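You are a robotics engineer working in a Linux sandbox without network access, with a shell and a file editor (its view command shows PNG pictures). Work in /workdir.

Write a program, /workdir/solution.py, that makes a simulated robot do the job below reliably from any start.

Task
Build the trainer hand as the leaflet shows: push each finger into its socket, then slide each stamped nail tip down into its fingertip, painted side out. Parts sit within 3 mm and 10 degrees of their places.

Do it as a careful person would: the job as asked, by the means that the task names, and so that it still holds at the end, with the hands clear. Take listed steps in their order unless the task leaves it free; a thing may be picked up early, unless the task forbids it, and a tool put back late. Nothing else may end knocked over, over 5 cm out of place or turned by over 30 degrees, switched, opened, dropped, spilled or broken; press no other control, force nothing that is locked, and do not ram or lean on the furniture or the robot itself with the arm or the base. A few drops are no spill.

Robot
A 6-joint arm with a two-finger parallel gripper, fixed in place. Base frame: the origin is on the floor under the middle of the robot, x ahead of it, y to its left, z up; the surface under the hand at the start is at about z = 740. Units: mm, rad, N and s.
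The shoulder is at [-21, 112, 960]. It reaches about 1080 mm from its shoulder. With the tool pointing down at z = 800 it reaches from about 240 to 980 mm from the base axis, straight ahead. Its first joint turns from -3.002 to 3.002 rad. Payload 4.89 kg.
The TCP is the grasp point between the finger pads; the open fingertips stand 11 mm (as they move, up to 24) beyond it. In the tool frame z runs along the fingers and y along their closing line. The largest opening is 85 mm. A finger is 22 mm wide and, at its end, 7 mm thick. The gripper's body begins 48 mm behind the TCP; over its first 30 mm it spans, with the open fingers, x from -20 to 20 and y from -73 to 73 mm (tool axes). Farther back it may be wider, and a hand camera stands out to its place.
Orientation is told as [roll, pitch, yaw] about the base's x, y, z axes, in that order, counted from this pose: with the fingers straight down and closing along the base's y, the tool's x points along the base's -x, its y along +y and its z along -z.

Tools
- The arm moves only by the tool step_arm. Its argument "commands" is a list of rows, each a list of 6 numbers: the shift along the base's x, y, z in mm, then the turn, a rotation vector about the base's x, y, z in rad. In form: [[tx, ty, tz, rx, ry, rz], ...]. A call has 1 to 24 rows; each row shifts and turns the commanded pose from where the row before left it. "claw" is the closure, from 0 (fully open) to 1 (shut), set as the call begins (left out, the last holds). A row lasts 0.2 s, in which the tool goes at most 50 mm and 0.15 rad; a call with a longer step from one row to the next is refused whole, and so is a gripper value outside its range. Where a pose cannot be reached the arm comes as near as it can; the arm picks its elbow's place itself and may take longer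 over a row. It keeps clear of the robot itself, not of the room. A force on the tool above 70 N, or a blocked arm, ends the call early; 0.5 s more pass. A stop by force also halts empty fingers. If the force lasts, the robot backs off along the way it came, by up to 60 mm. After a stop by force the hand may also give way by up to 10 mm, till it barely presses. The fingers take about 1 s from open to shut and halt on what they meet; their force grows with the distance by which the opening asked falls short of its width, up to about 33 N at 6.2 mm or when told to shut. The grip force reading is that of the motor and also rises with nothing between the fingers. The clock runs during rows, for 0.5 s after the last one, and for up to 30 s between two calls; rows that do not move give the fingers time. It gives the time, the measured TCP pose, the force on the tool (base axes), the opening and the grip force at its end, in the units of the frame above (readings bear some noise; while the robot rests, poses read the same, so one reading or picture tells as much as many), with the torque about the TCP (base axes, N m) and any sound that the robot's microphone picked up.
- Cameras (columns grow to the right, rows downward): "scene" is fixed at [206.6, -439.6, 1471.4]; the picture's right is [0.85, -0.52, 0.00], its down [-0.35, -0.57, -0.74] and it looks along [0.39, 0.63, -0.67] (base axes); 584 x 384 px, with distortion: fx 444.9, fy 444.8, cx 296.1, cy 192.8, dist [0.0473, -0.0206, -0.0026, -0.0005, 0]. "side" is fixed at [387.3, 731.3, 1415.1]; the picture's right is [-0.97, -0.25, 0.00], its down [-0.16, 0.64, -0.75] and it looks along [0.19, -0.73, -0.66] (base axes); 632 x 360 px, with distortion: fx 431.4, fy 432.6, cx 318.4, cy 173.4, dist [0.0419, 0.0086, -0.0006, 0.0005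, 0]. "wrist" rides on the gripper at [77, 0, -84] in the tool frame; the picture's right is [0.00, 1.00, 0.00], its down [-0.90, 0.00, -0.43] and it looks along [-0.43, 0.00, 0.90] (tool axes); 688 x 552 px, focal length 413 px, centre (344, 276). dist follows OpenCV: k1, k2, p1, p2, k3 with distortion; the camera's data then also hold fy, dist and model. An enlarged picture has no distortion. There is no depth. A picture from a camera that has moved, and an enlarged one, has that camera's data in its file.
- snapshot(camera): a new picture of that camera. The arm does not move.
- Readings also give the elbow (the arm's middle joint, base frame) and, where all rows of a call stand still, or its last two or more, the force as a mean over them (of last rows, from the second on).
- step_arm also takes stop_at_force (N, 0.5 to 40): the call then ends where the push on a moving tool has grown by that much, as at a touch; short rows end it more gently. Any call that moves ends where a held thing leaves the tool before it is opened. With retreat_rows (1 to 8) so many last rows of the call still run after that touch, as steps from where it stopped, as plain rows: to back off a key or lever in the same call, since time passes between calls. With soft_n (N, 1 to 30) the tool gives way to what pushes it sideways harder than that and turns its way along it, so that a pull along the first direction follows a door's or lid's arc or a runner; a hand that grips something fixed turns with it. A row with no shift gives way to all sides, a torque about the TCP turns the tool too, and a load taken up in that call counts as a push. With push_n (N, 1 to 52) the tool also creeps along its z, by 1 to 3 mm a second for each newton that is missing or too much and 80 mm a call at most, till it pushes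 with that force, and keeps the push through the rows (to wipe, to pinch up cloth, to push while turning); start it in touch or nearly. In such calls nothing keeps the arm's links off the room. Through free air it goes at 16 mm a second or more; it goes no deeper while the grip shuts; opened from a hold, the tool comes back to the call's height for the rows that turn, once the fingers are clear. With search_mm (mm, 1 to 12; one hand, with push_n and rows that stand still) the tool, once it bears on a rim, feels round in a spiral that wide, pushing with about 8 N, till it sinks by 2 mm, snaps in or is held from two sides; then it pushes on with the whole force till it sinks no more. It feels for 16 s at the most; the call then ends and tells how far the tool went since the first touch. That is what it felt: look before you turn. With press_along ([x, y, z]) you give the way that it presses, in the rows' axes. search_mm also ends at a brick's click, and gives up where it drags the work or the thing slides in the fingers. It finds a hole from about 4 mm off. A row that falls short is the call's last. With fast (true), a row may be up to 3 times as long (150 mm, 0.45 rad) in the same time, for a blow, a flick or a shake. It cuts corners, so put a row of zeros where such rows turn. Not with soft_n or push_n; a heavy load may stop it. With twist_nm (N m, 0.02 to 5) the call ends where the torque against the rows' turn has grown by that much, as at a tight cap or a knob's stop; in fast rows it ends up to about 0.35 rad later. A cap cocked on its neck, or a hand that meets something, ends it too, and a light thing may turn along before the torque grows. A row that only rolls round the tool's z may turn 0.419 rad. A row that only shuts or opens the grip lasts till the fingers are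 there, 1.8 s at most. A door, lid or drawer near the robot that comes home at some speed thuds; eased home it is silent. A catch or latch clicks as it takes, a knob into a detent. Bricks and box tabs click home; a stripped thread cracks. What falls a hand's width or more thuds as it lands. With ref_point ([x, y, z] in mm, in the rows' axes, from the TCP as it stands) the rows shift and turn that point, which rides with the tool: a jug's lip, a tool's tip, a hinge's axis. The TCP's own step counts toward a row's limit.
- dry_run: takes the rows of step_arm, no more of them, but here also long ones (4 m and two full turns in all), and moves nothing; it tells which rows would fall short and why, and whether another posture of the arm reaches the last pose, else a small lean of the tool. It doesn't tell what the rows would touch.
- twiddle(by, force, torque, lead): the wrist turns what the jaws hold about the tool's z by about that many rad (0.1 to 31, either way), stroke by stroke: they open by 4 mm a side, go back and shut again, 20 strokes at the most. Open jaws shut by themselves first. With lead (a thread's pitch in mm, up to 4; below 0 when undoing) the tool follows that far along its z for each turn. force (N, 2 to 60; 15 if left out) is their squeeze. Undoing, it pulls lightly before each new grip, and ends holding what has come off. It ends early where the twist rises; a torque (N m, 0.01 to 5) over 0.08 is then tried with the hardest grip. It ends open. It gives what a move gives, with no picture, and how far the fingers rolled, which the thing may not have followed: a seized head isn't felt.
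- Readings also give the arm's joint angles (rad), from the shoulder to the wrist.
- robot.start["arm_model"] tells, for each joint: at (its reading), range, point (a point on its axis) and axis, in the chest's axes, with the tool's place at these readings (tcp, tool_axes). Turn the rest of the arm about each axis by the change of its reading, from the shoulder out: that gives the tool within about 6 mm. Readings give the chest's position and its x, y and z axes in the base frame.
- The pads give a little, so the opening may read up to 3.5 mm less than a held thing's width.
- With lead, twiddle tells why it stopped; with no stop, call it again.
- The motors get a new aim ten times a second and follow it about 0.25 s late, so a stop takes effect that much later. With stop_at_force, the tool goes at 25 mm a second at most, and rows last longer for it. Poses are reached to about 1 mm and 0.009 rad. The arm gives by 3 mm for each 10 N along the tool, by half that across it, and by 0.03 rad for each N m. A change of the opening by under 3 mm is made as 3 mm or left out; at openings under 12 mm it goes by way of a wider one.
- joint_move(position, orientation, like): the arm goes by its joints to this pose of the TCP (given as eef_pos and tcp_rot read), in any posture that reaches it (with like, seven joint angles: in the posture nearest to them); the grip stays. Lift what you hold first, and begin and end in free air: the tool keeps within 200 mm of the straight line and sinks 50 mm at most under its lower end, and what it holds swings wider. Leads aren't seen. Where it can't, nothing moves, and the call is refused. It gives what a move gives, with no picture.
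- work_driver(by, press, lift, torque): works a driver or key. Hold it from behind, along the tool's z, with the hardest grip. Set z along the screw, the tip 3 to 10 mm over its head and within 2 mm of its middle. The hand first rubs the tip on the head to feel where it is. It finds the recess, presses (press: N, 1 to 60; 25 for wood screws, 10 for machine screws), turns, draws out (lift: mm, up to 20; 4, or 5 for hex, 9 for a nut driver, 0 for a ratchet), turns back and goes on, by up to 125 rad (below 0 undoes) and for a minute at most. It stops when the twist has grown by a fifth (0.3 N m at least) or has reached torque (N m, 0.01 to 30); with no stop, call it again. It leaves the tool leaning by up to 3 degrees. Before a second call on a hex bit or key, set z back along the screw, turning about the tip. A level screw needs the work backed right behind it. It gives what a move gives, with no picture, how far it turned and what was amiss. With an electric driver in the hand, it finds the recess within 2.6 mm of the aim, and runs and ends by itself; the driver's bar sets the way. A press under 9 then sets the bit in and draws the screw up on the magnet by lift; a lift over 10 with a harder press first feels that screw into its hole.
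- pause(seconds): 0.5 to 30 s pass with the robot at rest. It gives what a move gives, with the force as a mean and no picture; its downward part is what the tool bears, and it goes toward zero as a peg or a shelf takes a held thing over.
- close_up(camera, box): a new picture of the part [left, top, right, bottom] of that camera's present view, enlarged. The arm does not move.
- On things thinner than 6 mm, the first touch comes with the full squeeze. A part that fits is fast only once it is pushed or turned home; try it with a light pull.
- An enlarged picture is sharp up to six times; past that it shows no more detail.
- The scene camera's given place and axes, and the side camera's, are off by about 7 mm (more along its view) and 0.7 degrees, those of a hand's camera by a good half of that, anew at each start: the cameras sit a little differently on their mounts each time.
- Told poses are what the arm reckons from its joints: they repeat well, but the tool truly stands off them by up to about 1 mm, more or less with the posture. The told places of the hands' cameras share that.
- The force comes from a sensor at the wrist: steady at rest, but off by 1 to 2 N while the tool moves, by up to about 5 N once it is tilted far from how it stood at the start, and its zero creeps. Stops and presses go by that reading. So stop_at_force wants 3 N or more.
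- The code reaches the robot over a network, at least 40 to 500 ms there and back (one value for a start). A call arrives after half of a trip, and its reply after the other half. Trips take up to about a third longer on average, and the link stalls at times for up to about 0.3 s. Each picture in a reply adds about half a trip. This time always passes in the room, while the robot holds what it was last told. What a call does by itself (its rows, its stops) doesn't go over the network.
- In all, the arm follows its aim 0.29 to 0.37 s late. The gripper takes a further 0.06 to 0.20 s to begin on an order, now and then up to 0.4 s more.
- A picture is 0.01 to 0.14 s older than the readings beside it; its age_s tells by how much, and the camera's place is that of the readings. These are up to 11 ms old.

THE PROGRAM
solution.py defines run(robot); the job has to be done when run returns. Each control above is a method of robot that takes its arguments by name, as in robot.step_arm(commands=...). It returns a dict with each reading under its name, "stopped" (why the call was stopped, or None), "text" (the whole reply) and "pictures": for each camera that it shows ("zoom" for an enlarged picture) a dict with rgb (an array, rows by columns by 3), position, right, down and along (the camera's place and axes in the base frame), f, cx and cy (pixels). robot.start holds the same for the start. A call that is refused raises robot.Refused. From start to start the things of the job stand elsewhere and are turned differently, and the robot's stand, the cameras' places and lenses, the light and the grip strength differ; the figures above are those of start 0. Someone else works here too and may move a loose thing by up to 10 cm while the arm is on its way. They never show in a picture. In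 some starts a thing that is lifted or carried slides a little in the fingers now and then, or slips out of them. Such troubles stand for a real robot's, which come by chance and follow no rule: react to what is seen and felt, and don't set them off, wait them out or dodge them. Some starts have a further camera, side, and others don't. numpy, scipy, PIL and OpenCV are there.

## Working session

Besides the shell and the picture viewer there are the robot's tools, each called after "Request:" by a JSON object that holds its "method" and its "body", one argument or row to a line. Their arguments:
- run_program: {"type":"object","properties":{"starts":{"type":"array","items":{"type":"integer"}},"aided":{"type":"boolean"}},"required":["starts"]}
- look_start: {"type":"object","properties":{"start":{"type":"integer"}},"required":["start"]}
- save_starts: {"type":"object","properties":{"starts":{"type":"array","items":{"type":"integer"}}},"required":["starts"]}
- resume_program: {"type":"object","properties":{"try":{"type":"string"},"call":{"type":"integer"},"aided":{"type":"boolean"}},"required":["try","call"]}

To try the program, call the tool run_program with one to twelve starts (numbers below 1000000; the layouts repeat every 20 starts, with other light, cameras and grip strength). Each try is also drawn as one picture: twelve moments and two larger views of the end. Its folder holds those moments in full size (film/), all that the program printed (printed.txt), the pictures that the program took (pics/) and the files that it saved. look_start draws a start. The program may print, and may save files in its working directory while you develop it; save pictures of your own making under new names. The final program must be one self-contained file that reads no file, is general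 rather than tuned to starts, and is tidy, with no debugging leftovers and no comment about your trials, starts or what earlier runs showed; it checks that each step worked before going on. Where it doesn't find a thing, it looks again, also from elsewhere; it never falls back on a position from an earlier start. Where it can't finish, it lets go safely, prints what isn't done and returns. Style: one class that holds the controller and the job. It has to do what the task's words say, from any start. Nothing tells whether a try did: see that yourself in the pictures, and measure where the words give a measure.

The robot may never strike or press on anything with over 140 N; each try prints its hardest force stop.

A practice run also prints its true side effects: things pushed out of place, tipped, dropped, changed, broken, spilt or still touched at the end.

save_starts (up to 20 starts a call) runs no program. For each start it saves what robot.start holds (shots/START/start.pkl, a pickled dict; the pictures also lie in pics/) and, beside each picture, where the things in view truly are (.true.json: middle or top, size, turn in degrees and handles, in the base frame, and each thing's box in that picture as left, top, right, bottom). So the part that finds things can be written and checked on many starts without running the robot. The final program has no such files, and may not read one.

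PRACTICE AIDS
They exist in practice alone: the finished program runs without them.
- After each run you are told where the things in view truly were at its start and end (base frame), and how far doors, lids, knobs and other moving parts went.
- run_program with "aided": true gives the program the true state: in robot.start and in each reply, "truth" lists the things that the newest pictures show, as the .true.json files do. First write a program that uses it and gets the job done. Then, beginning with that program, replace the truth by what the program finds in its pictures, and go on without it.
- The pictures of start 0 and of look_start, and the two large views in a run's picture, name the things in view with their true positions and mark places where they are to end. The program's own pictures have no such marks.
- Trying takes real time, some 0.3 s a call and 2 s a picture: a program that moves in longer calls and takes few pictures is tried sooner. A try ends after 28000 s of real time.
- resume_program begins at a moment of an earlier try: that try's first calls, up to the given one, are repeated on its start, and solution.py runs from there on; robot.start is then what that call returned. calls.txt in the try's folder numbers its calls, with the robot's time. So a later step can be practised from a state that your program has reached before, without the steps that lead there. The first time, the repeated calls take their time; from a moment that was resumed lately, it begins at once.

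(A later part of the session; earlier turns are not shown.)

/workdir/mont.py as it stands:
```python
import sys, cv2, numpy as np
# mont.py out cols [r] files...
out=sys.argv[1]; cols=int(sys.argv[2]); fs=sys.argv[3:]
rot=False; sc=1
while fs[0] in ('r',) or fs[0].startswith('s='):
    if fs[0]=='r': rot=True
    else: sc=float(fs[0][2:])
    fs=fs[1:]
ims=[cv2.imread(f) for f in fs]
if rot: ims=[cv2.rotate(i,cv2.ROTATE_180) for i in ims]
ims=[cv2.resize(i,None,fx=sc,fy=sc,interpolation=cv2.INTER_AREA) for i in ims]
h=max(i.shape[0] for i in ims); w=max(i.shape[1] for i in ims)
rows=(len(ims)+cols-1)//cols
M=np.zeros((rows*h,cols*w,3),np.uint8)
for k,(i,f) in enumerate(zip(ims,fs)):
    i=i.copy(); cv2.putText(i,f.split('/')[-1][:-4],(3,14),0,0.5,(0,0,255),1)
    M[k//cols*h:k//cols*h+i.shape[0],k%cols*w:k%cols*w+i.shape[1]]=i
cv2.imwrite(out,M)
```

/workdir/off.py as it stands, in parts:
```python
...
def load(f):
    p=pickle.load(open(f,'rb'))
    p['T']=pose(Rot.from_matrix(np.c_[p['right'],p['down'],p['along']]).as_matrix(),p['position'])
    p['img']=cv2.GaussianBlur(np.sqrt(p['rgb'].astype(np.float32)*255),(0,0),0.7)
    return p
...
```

View /workdir/w/m.png

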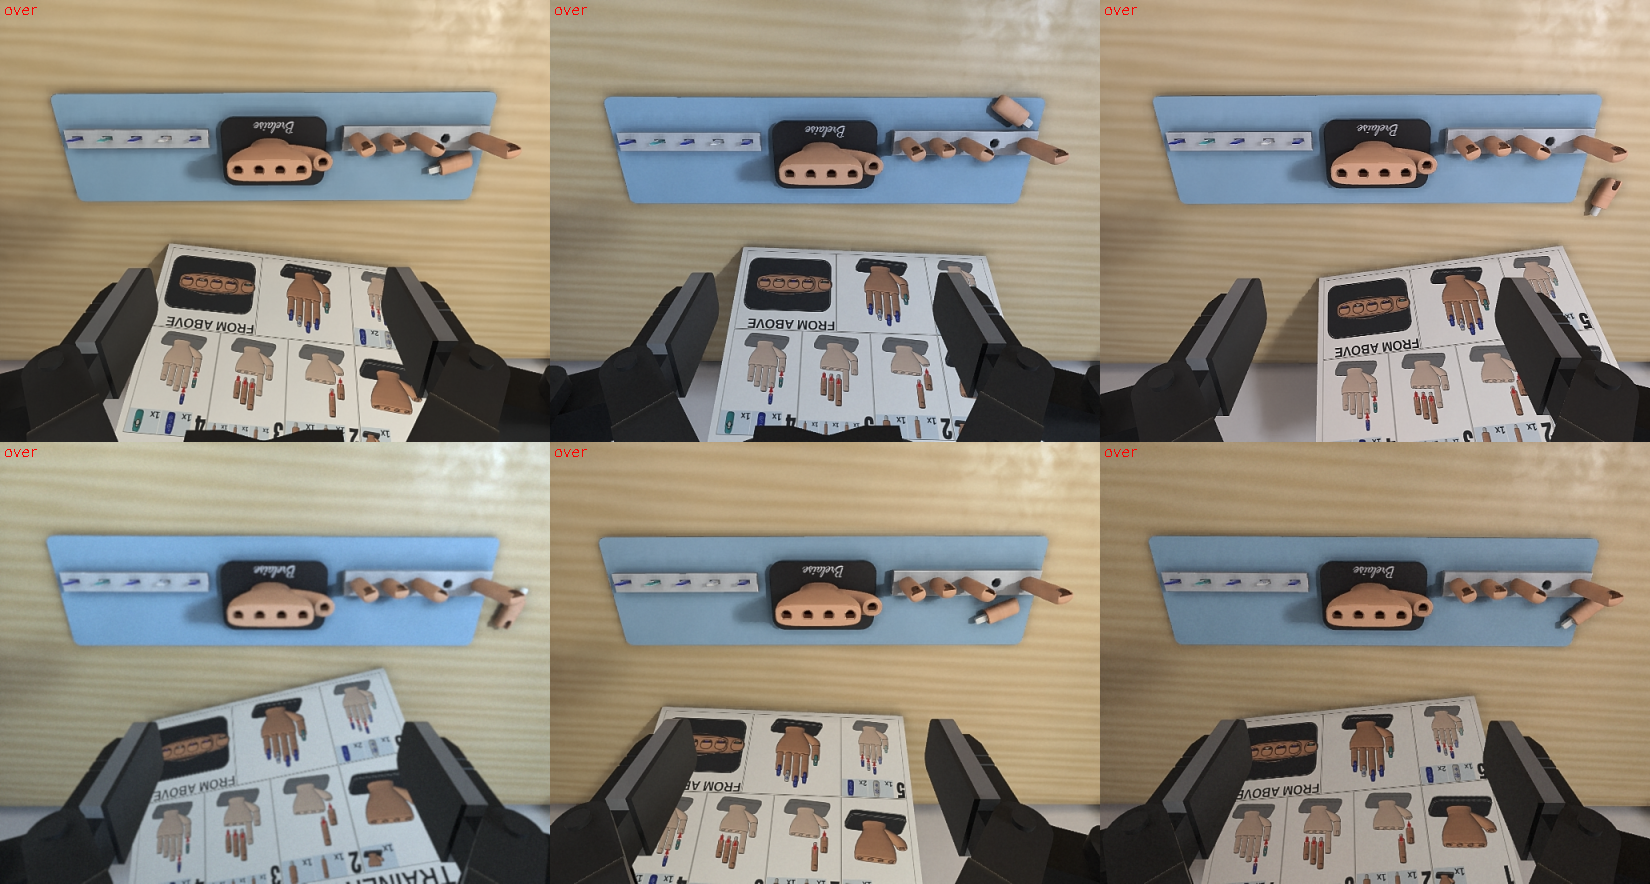

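View /workdir/w/m2.png

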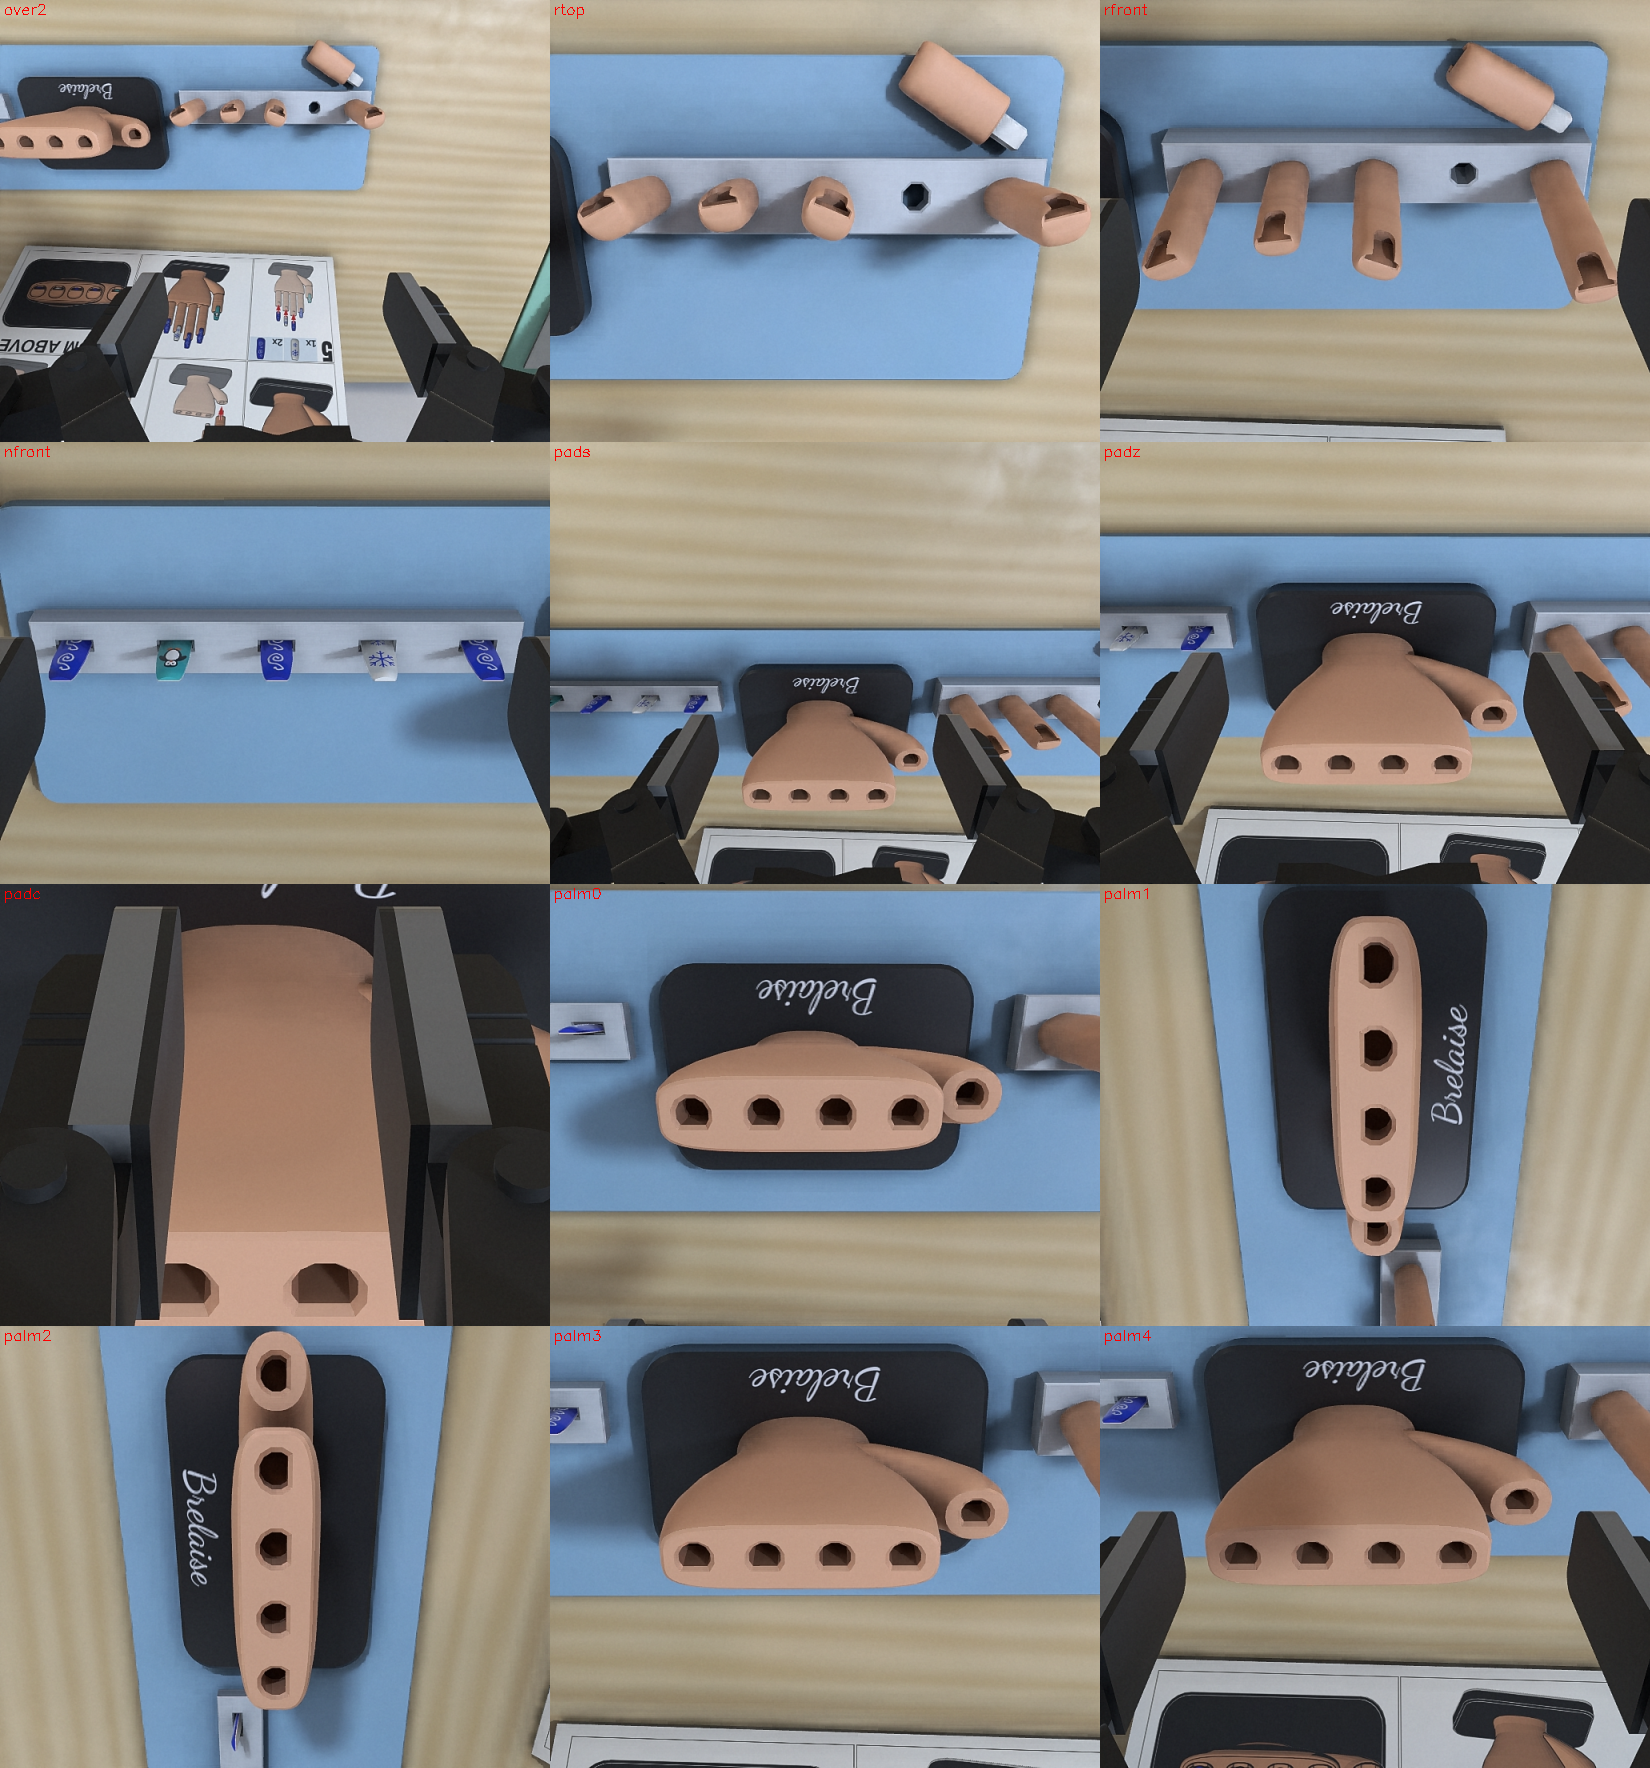

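```bash
cd /workdir; python -c "
import numpy as np
np.set_printoptions(precision=2,suppress=True,linewidth=150)
a=np.load('runs/011_start3/steps.npy')
e=a[:,3:6]-a[:,:3]
print(e.mean(0),e.std(0))
for k in list(range(1,25))+list(range(60,90)): print(a[k,:3]-a[k-1,:3], a[k,3:6]-a[k-1,3:6], e[k], a[k,6:9]*1000)
"; cat w/cal3.py; cat w/fin1.py; cat runs/011_start6/printed.txt | tail -20; python -c "
import pickle
for t in pickle.load(open('/workdir/runs/011_start6/truth.pkl','rb')): print(t)
"
```

```text
[-0.83 -0.47 -1.1 ] [0.28 0.35 0.3 ]
[-0.45  0.3   1.09] [-0.7  0.7  1.1] [-1.09 -0.76 -1.31] [   0.   -3. 1564.]
[-0.09 -0.16 -0.08] [0. 0. 0.] [-1.   -0.6  -1.23] [   0.   -3. 1564.]
[-0.39 -0.04 -0.21] [0. 0. 0.] [-0.61 -0.56 -1.02] [   0.   -3. 1564.]
[-0.57 -0.33  0.43] [-0.7 -0.6  1.1] [-0.74 -0.83 -0.35] [   0.   -3. 1564.]
[-0.09  0.99 -0.48] [-0.2  1.4 -1. ] [-0.84 -0.42 -0.87] [   0.   -4. 1564.]
[ 1.21  0.13 -1.  ] [ 1.3  0.2 -1.1] [-0.75 -0.34 -0.97] [   0.   -3. 1566.]
[-0.3   0.15 -0.67] [0.1 0.  0. ] [-0.35 -0.49 -0.31] [   0.   -4. 1564.]
[-0.17  0.57  0.23] [-0.8  0.7 -0.2] [-0.99 -0.36 -0.73] [   0.   -3. 1566.]
[-0.45 -0.09  0.53] [0.  0.  0.1] [-0.54 -0.27 -1.17] [   0.   -3. 1564.]
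[-0.36  0.43  0.38] [-0.7  0.5  1. ] [-0.89 -0.2  -0.55] [   0.   -4. 1565.]
[ 0.19 -0.22  1.03] [ 0.7 -0.5  0.9] [-0.37 -0.47 -0.68] [   0.   -3. 1564.]
[0.43 0.31 0.08] [0.  0.  0.1] [-0.8  -0.78 -0.66] [   0.   -3. 1566.]
[-0.    0.19 -0.37] [ 0.  -0.2 -1.1] [-0.8  -1.17 -1.4 ] [   0.   -3. 1566.]
[ 0.08  0.13 -0.22] [0. 0. 0.] [-0.88 -1.3  -1.17] [   0.   -3. 1566.]
[-0.21 -0.55  0.82] [-0.2  0.3  1.2] [-0.87 -0.45 -0.8 ] [   0.   -4. 1565.]
[ 0.31 -0.24  1.47] [0.  0.  0.8] [-1.18 -0.21 -1.47] [   0.   -4. 1565.]
[ 0.41 -1.44  0.03] [ 0.2 -1.6  0.1] [-1.39 -0.37 -1.4 ] [   0.   -4. 1564.]
[ 0.74 -0.45  1.34] [ 1.5 -1.   2. ] [-0.63 -0.92 -0.74] [   0.   -3. 1566.]
[-0.52  0.73  0.04] [-0.9  0.7 -0.2] [-1.01 -0.95 -0.98] [   0.   -3. 1564.]
[ 0.3  -1.02 -0.61] [ 0.9 -0.6 -0.7] [-0.42 -0.53 -1.07] [   0.   -3. 1565.]
[-1.01  0.5   0.46] [-0.8  0.4  0. ] [-0.2  -0.63 -1.53] [   0.   -3. 1564.]
[-0.57  1.27 -0.22] [-1.7  1.3 -0.1] [-1.33 -0.6  -1.41] [   0.   -3. 1564.]
[-0.76 -1.29  0.44] [-0.4 -0.6  0.9] [-0.97  0.09 -0.95] [   0.   -3. 1564.]
[ 0.06 -0.21 -0.48] [ 0.7 -0.6 -0.7] [-0.33 -0.3  -1.17] [   0.   -3. 1564.]
[ 0.09 -0.03 -2.  ] [ 0.  -0.2 -1.8] [-0.63 -0.41 -1.28] [   0.   -3. 1564.]
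[ 0.62  0.07 -2.  ] [ 0.   0.1 -2.2] [-1.25 -0.38 -1.48] [   0.   -3. 1566.]
[-0.14 -0.55 -2.  ] [-0.1  0.  -1.8] [-1.2   0.17 -1.28] [   0.   -3. 1566.]
[ 0.35 -0.3  -2.  ] [ 0.9 -0.8 -2.2] [-0.65 -0.33 -1.48] [   0.   -4. 1565.]
[-0.18  0.04 -2.  ] [-0.1  0.2 -1.8] [-0.57 -0.18 -1.28] [   0.   -4. 1564.]
[-0.16 -0.1  -2.  ] [-0.5 -0.8 -2.1] [-0.91 -0.87 -1.38] [   0.   -4. 1564.]
[-0.    0.12 -2.  ] [-0.2  0.1 -2. ] [-1.11 -0.9  -1.38] [   0.   -4. 1564.]
[-0.24 -0.14 -2.  ] [ 0.   0.3 -1.9] [-0.87 -0.46 -1.28] [   0.   -4. 1564.]
[-0.15 -0.26 -2.  ] [ 0.  -0.4 -2.2] [-0.71 -0.59 -1.48] [   0.   -4. 1564.]
[ 0.01 -0.28 -2.  ] [ 0.   0.1 -1.8] [-0.73 -0.21 -1.28] [   0.   -4. 1564.]
[ 0.29 -0.24 -2.  ] [ 0.1  0.1 -2. ] [-0.91  0.13 -1.28] [   0.   -4. 1564.]
[-0.33  0.01 -2.  ] [-0.6 -0.7 -1.9] [-1.19 -0.58 -1.18] [   0.   -4. 1564.]
[-0.06  0.07 -2.  ] [-0.1 -0.1 -2.1] [-1.23 -0.75 -1.28] [   0.   -4. 1564.]
[ 0.27  0.32 -2.  ] [ 0.6  0.8 -2.1] [-0.9  -0.27 -1.38] [   0.   -4. 1564.]
[-0.09  0.09 -2.  ] [ 0.1  0.2 -1.9] [-0.71 -0.16 -1.28] [   0.   -3. 1565.]
[ 0.52  0.28 -2.  ] [-0.1 -0.2 -2. ] [-1.33 -0.64 -1.28] [   0.   -3. 1564.]
[-0.49  0.11 -2.  ] [ 0.1 -0.2 -1.8] [-0.74 -0.95 -1.08] [   0.   -3. 1564.]
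[-0.11 -0.47 -2.  ] [-0.2  0.3 -2.2] [-0.83 -0.18 -1.28] [   0.   -4. 1564.]
[-0.08 -0.14 -2.  ] [ 0.2  0.2 -1.9] [-0.56  0.16 -1.18] [   0.   -4. 1564.]
[ 0.37  0.06 -2.  ] [ 0.  -0.1 -2.3] [-0.92 -0.   -1.48] [   1.   -3. 1566.]
[-0.22  0.16 -2.  ] [ 0.   0.  -1.8] [-0.71 -0.16 -1.28] [   0.   -4. 1563.]
[-0.27  0.07 -2.  ] [-0.9  0.2 -2. ] [-1.33 -0.04 -1.28] [   0.   -3. 1566.]
[ 0.39 -0.35 -2.  ] [ 1.  -0.5 -2. ] [-0.72 -0.19 -1.28] [   0.   -3. 1564.]
[ 0.02 -0.08 -2.  ] [-0.1  0.  -2.1] [-0.83 -0.11 -1.38] [   0.   -3. 1564.]
[ 0.26 -0.24 -2.  ] [ 0.   0.  -1.7] [-1.09  0.13 -1.08] [   0.   -4. 1566.]
[ 0.15 -0.22 -2.  ] [ 0.7 -0.5 -2.2] [-0.55 -0.15 -1.28] [   0.   -3. 1564.]
[ 0.4   0.08 -2.  ] [ 0.   0.3 -1.8] [-0.94  0.08 -1.08] [   0.   -4. 1565.]
[-0.07 -0.01 -2.  ] [ 0.1 -0.2 -2. ] [-0.78 -0.12 -1.08] [   0.   -3. 1564.]
[-0.24  0.32 -2.  ] [-0.1  0.  -2.2] [-0.64 -0.44 -1.28] [   0.   -3. 1564.]
[ 0.09 -0.   -2.  ] [ 0.1  0.2 -1.9] [-0.62 -0.23 -1.18] [   0.   -3. 1566.]
import sys; sys.path.insert(0,'/workdir')
from off import *
np.set_printoptions(precision=3,suppress=True,linewidth=160)
V=[load(f'/workdir/runs/005_start3/c{k:02d}.pkl') for k in range(17)]
xo=np.load('/workdir/w/cal3.npy')
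names='pitch rout fout ty tz rin fin ch a b n'.split()
def sup(a,b,n,k):
    t=np.arange(k)*2*np.pi/k
    return np.c_[a*np.sign(np.cos(t))*np.abs(np.cos(t))**(2/n), b*np.sign(np.sin(t))*np.abs(np.sin(t))**(2/n)]
def model(s,i):
    P=[];T=[]
    for k,c in enumerate([(0,-1.5*s[0],100),(0,-.5*s[0],100),(0,.5*s[0],100),(0,1.5*s[0],100),(0,s[3],s[4])]):
        if k==4 and i in (5,6,7,8,9): continue
        d=dee(s[1],s[2]); a,b=along(np.c_[d,np.zeros(len(d))]+c); P.append(a);T.append(b)
        d=dee(s[5],s[6]); a,b=along(np.c_[d,np.zeros(len(d))-s[7]]+c)
        eye=V[i]['position']-[594.2,174.5,747.5]
        a0,b0=along(np.c_[dee(5.7,3.8),np.zeros(10)]+c); out=np.c_[b0[:,1],-b0[:,0],0*b0[:,0]]; out/=np.linalg.norm(out,axis=1)[:,None]
        e=eye-a0; e/=np.linalg.norm(e,axis=1)[:,None]
        vis=(e[:,2]-(e*out).sum(1))>0.3
        P.append(a[vis]);T.append(b[vis])
    return np.vstack(P),np.vstack(T)
NS=8
def fn(x,i):
    P,T=model(x[12:12+NS],i); M=inv(V[i]['T']@ex(x[12+NS+6*i:18+NS+6*i])@ex(x[:6]))@pose(t=(595,180,748))@ex(x[6:12])
    return ap(M,P),T@M[:3,:3].T
x=np.r_[xo[:17],5.75,3.8,1.5,xo[18:]]
sig=np.r_[[4]*3,[.01]*3,[3]*3,[1e-4,1e-4,.01],.3,.1,.1,2,2,.1,.1,.2,np.tile([.15,.15,.15,.0005,.0005,.0005],17)]
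x,sd,q=gfit(x,sig,V,fn,[.7,.5,.4,.3,.3])
print('mount',x[:3],x[3:6]*1000,sd[:6]); print('palm',x[6:12],sd[6:12]); print('shape',dict(zip(names,x[12:12+NS].round(3))),q)
np.save('/workdir/w/mount3.npy',x[:6])
# rectified views: top plane of palm, and base plate
def rect(p,M,z,xr,yr,s):
    X,Y=np.meshgrid(np.arange(xr[1],xr[0],-1/s),np.arange(yr[1],yr[0],-1/s),indexing='ij')
    uv=pr(p,ap(M,np.c_[X.ravel(),Y.ravel(),np.full(X.size,z)])).reshape(*X.shape,2).astype(np.float32)
    return cv2.remap(p['rgb'][:,:,::-1],uv[...,0],uv[...,1],cv2.INTER_CUBIC)
i=1;M=inv(V[i]['T']@ex(x[12+NS+6*i:18+NS+6*i])@ex(x[:6]))@pose(t=(595,180,748))@ex(x[6:12])
a=rect(V[1],M,100,(-20,20),(-60,90),8); b=rect(V[1],M,12,(-60,60),(-90,110),6)
cv2.imwrite('/workdir/w/m.png',np.vstack([a,b]))
import sys; sys.path.insert(0,'/workdir')
from off import *
np.set_printoptions(precision=2,suppress=True,linewidth=200)
m=np.load('/workdir/w/mount3.npy'); OFF=np.array([-0.4,-0.1,-0.5])
D4='/workdir/runs/004_start3/'; D9='/workdir/runs/009_start3/'; D7='/workdir/runs/007_start3/'
def Rz(d): return Rot.from_euler('z',d,degrees=True).as_matrix()
def Ry(d): return Rot.from_euler('y',d,degrees=True).as_matrix()
def lying(c,head): # head = direction of tip; slot down => +x up
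    R=Rz(head)@np.array([[0,0,1],[0,-1,0],[1,0,0.]]); return pose(R,np.array(c)-R[:,2]*15)
sets={'lo':(84,8.5,10,[(D9+f'lo{k}',pose(Rz(14),(575,464,764))) for k in range(3)]+[(D4+n,pose(Rz(14),(575,464,764))) for n in ('a_ffront3','a_fside','a_fside2','a_ftop3')]),
'me':(70,8.5,10,[(D9+f'me{k}',pose(Rz(-22),(575,380,764))) for k in range(3)]+[(D4+n,pose(Rz(-22),(575,380,764))) for n in ('a_ffront3','a_ftop2')]+[(D7+'f_pre',pose(Rz(-22),(575,380,764))),(D7+'f_done',pose(Rz(0),(595,213.3,848)))]),
'li':(56,8,9.5,[(D9+f'li{k}',pose(Rz(8),(575,338,764))) for k in range(3)]+[(D4+n,pose(Rz(8),(575,338,764))) for n in ('a_ffront','a_ffront2','a_ftop')]),
'th':(46,10,11.5,[(D9+f'tl{k}',lying((615,440,758),108)) for k in range(3)]+[(D9+'tl3',lying((421,299,750),0)),(D4+'a_thumbtop',lying((615,440,758),108))])}
if __name__=='__main__':
  for nm,(L,A,B,S) in sets.items():
    V=[load(f+'.pkl') for f,_ in S]
    zs=np.r_[0,1,np.linspace(3,L-10,int((L-13)/3)+1),L-7,L-5,L-3.5,L-2,L-1,L]; K=len(zs)
    st=L-zs
    back=A-np.interp(st,[0,1,2,3.5,5,7,10],[7,4,2.6,1.4,.7,.2,0]); front=A-np.interp(st,[0,1,2,3.5,5,7,10],[1.6,1.1,.8,.5,.3,.1,0]); w=B-np.interp(st,[0,1,2,3.5,5,7,10],[1.6,1,.7,.5,.4,.3,.2])
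    back[0]-=.7;front[0]-=.7;w[0]-=.7
    def mesh(x):
        c,s=sup(x[0]); b,f,w=x[1:1+3*K].reshape(3,K)
        X=((b-f)/2)[:,None]+((b+f)/2)[:,None]*c; Y=w[:,None]*s
        G=np.stack([X,Y,zs[:,None]+0*X],2)
        return np.concatenate([G[:1]*[.9,.9,1],G,(G[-1:]-G[-1].mean(0))*.9+G[-1].mean(0)])
    def M(x,i): return inv(V[i]['T']@ex(m))@pose(t=OFF)@S[i][1]@ex(x[1+3*K+6*i:7+3*K+6*i])
    C={}
    def prep(x):
        for i in range(len(V)): C[i]=contour(mesh(x),inv(M(x,i))[:3,3])
    def fn(x,i):
        a,b,f,n=C[i]; G=mesh(x).reshape(-1,3); P=ap(M(x,i),G[a]*(1-f)+G[b]*f)
        return P,np.cross(n@M(x,i)[:3,:3].T,P)/100
    x0=np.r_[2.8,back,front,w,np.zeros(6*len(V))]
    sg=np.where(st<8,.6,.25)
    sig=np.r_[.3,sg,sg,sg,np.tile([.3,.3,.2,.003,.003,.01],len(V))]
    x,sd,q=gfit2(x0,sig,V,fn,prep,[1.2,.9,.7,.5,.4,.3,.25])
    print(nm,'n',x[0],q); print(np.vstack([zs,x[1:1+3*K].reshape(3,K)])); print(x[1+3*K:].reshape(-1,6)[:,:3].mean(0))
    ims=[cv2.resize(draw(V[i],fn(x,i)[0]),None,fx=.5,fy=.5,interpolation=cv2.INTER_AREA) for i in range(5)]
    cv2.imwrite(f'/workdir/w/f_{nm}.png',np.hstack(ims))
{'name': 'trainer long finger', 'centre': [725.0, 364.0, 798.0], 'size': [20.0, 17.0, 100.0], 'yaw': -76.0, 'tilt': 0, 'foot_top_z': [748.0, 848.0]}
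{'name': 'trainer thumb', 'centre': [685.0, 344.0, 758.0], 'size': [23.0, 20.0, 62.0], 'yaw': -31.0, 'tilt': 90, 'foot_top_z': [748.0, 768.0]}
{'name': 'trainer medium finger', 'centre': [725.0, 280.0, 791.0], 'size': [20.0, 17.0, 86.0], 'yaw': -112.0, 'tilt': 0, 'foot_top_z': [748.0, 834.0]}
{'name': 'trainer little finger', 'centre': [725.0, 238.0, 784.0], 'size': [19.0, 16.0, 72.0], 'yaw': -82.0, 'tilt': 0, 'foot_top_z': [748.0, 820.0]}
{'name': 'trainer medium finger', 'centre': [725.0, 196.0, 791.0], 'size': [20.0, 17.0, 86.0], 'yaw': -65.0, 'tilt': 0, 'foot_top_z': [748.0, 834.0]}
{'name': 'blue swirl nail tip', 'centre': [723.0, -31.0, 765.0], 'size': [13.0, 3.0, 34.0], 'yaw': -90.0, 'tilt': 2, 'foot_top_z': [748.0, 782.0]}
{'name': 'white snowflake nail tip', 'centre': [723.0, -73.0, 765.0], 'size': [13.0, 3.0, 34.0], 'yaw': -90.0, 'tilt': 2, 'foot_top_z': [748.0, 782.0]}
{'name': 'blue swirl nail tip', 'centre': [723.0, -115.0, 765.0], 'size': [13.0, 3.0, 34.0], 'yaw': -90.0, 'tilt': 2, 'foot_top_z': [748.0, 782.0]}
{'name': 'teal penguin nail tip', 'centre': [723.0, -157.0, 765.0], 'size': [13.0, 3.0, 34.0], 'yaw': -90.0, 'tilt': 2, 'foot_top_z': [748.0, 782.0]}
{'name': 'blue swirl nail tip', 'centre': [723.0, -199.0, 765.0], 'size': [13.0, 3.0, 34.0], 'yaw': -90.0, 'tilt': 2, 'foot_top_z': [748.0, 782.0]}
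{'name': 'trainer palm', 'centre': [745.0, 81.0, 798.0], 'size': [152.0, 100.0, 100.0], 'yaw': -90.0, 'tilt': 0, 'foot_top_z': [748.0, 848.0]}
{'name': 'blue parts board', 'centre': [745.0, 80.0, 752.0], 'size': [620.0, 160.0, 24.0], 'yaw': -90.0, 'tilt': 0, 'foot_top_z': [740.0, 764.0]}
```

```bash
cd /workdir; ls runs/004_start3 runs/007_start3 runs/009_start3 runs/010_start3 | grep png | tr '\n' ' '; python mont.py w/m.png 3 s=0.8 runs/007_start3/{f_pre,f_hand,f_done,n_pre,n_hand}.png runs/010_start3/{ts0,nl0,nl1}.png runs/009_start3/{tl0,tl1,tl3,th_end}.png
```

```text
a_ffront.png a_ffront2.png a_ffront3.png a_fside.png a_fside2.png a_ftop.png a_ftop2.png a_ftop3.png a_nfront.png a_nside.png a_ntop.png a_pfront.png a_pside.png a_ptop.png a_ptop2.png a_ptop3.png a_thumbtop.png film.png f_done.png f_hand.png f_hand_scene.png f_hand_side.png f_pre.png film.png n_hand.png n_hand_scene.png n_hand_side.png n_pre.png film.png li0.png li1.png li2.png lo0.png lo1.png lo2.png me0.png me1.png me2.png th_end.png tl0.png tl1.png tl2.png tl3.png film.png nl0.png nl1.png t_45a.png t_45b.png t_pre.png ts0.png ts1.png ts2.png ts3.png ts4.png 
```

View /workdir/w/m.png

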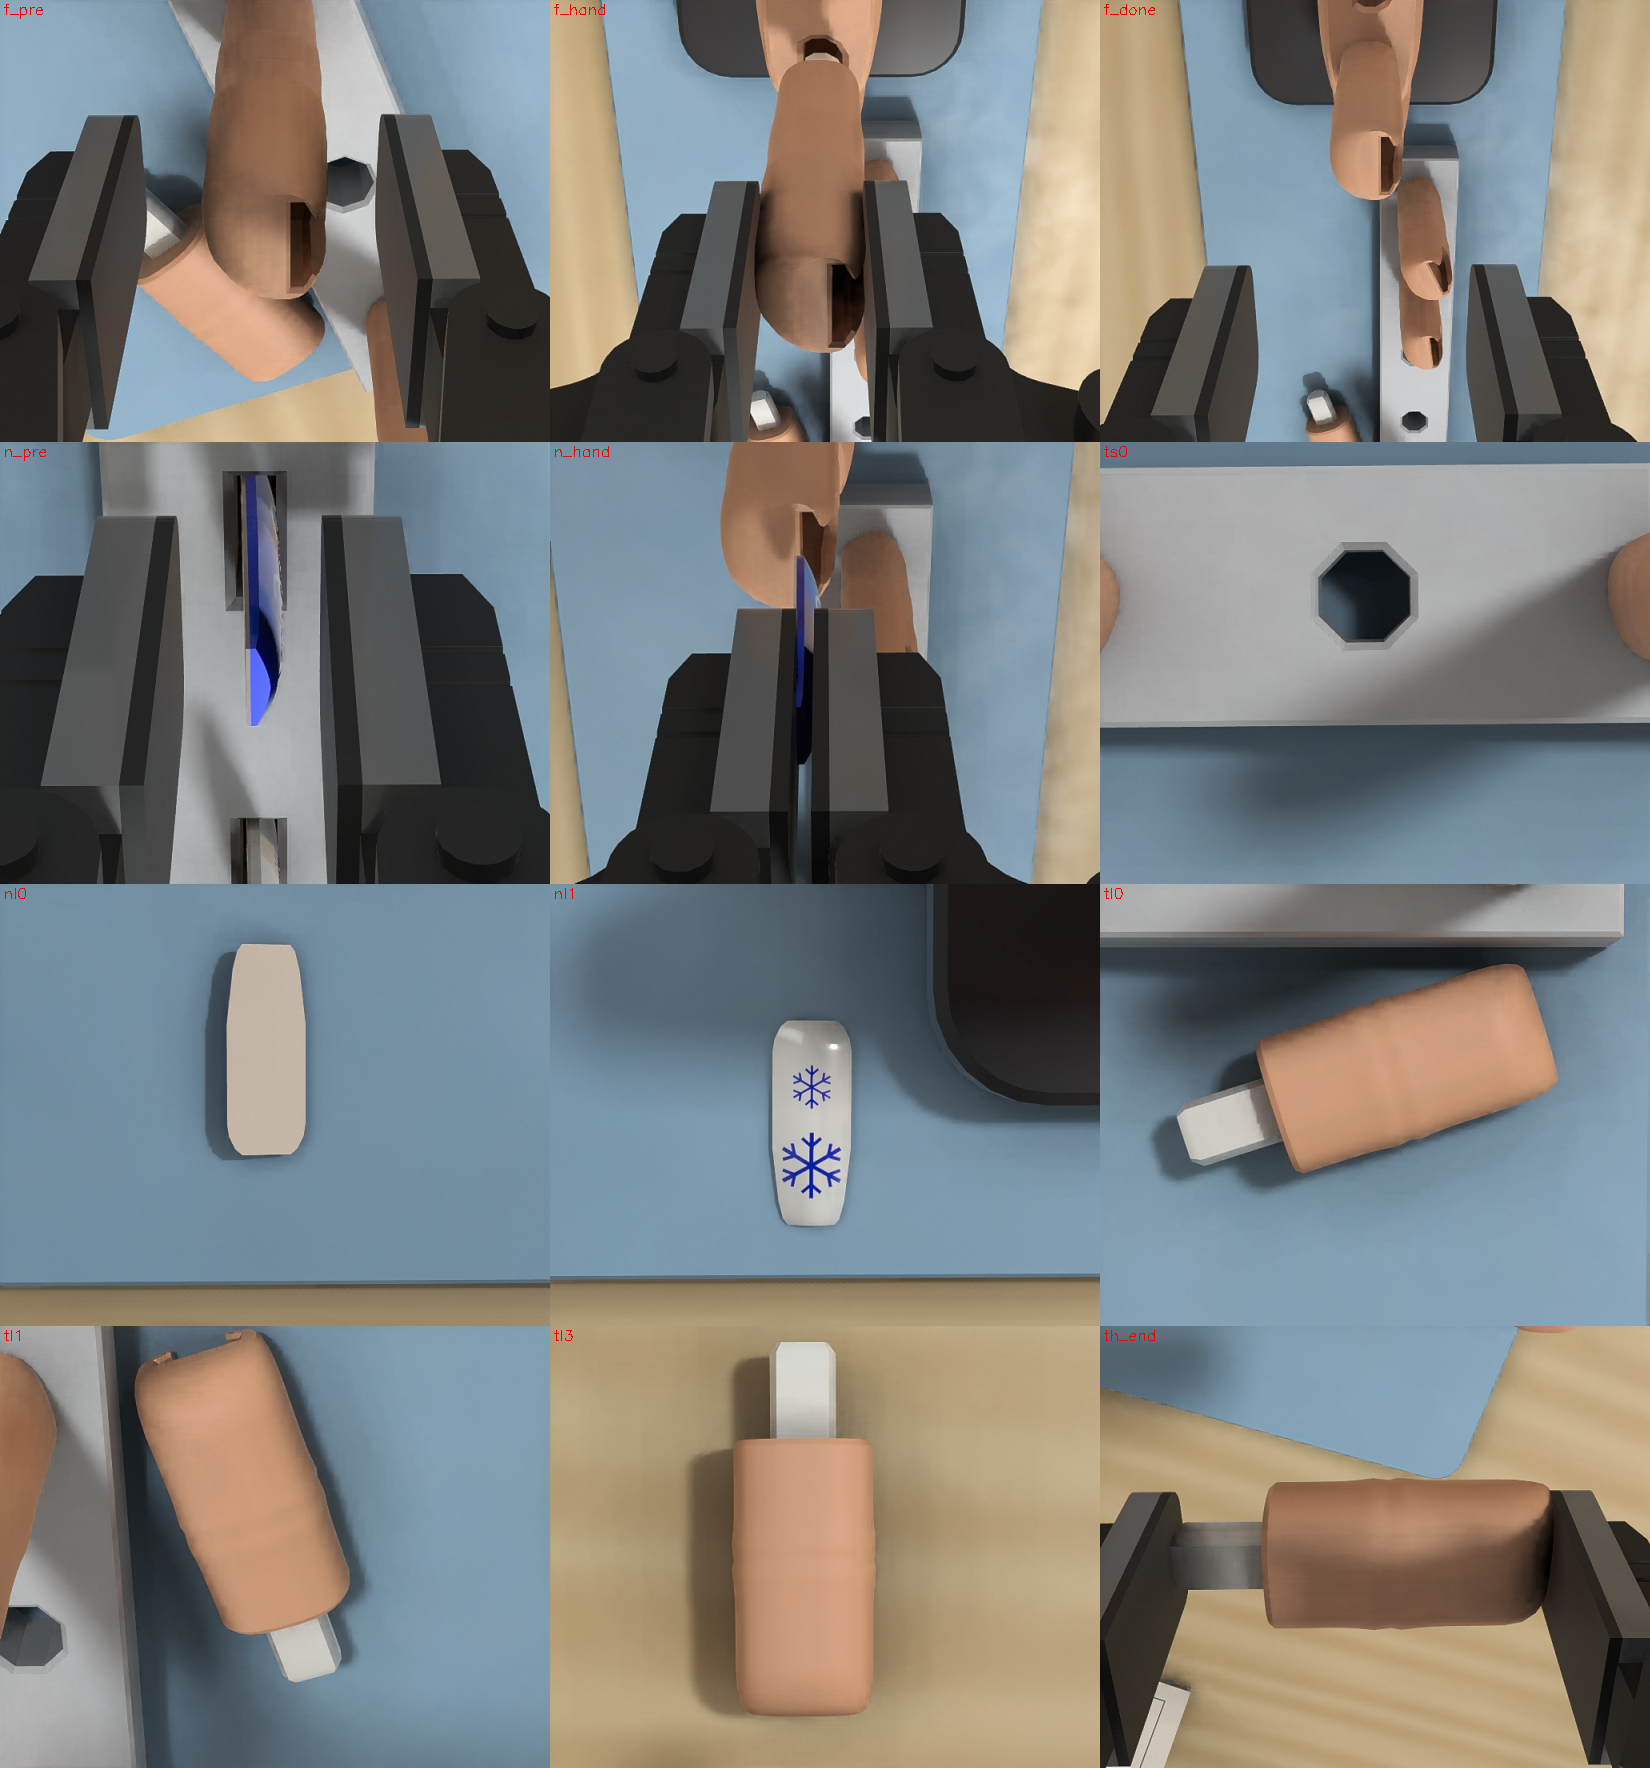

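```bash
cd /workdir; python w/rect.py; python mont.py w/m2.png 3 s=0.8 runs/011_start11/{rtop,nfront,padc}.png runs/004_start3/{a_ntop,a_pfront,a_pside}.png; python - <<'E'
import pickle,numpy as np,glob
from off import *
np.set_printoptions(precision=2,suppress=True,linewidth=160)
for s in (3,6,7,11,15,17):
    A=[];b=[];Rs=[]
    for n in ['over','rtop','palm0','palm1','palm2','palm3']:
        p=load(f'runs/011_start{s}/{n}.pkl'); A.append(np.c_[p['R'],np.eye(3)]); b.append(p['position']-p['tcp']); Rs.append(Rot.from_matrix(p['R'].T@p['T'][:3,:3]))
    A=np.vstack(A); b=np.concatenate(b); x=np.linalg.lstsq(np.vstack([A,[0,0,1,0,0,0]]),np.r_[b,-84.6],rcond=None)[0]
    print(s,x,np.abs(A@x-b).max().round(2),Rot.concatenate(Rs).mean().as_euler('ZXY',degrees=True),load(f'runs/011_start{s}/over.pkl')['f'],load(f'runs/011_start{s}/over.pkl')['rgb'].shape, p.keys() if s==3 else '')
E
```

```text
3 [ 76.71   0.06 -84.6   -0.34  -0.67   0.1 ] 0.26 [ 90.07 -25.49  -0.03] 413.0 (552, 688, 3) dict_keys(['position', 'right', 'down', 'along', 'f', 'cx', 'cy', 'age_s', 'rgb', 'tcp', 'R', 'opening', 'B', 'T', 'img'])
6 [ 76.94  -0.08 -84.6   -0.56  -0.45  -0.01] 0.24 [ 89.97 -25.53  -0.05] 413.0 (552, 688, 3) 
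7 [ 76.84  -0.01 -84.6   -0.33  -0.66   0.06] 0.3 [ 90.02 -25.46   0.05] 413.0 (552, 688, 3) 
11 [ 76.91   0.03 -84.6    0.75   0.8    0.13] 0.28 [ 90.08 -25.51   0.  ] 413.0 (552, 688, 3) 
15 [ 76.87  -0.05 -84.6    0.92   0.24   0.2 ] 0.2 [ 90.05 -25.5   -0.01] 413.0 (552, 688, 3) 
17 [ 76.92   0.13 -84.6   -0.43  -0.95   0.03] 0.35 [ 90.02 -25.43  -0.06] 413.0 (552, 688, 3) 
```

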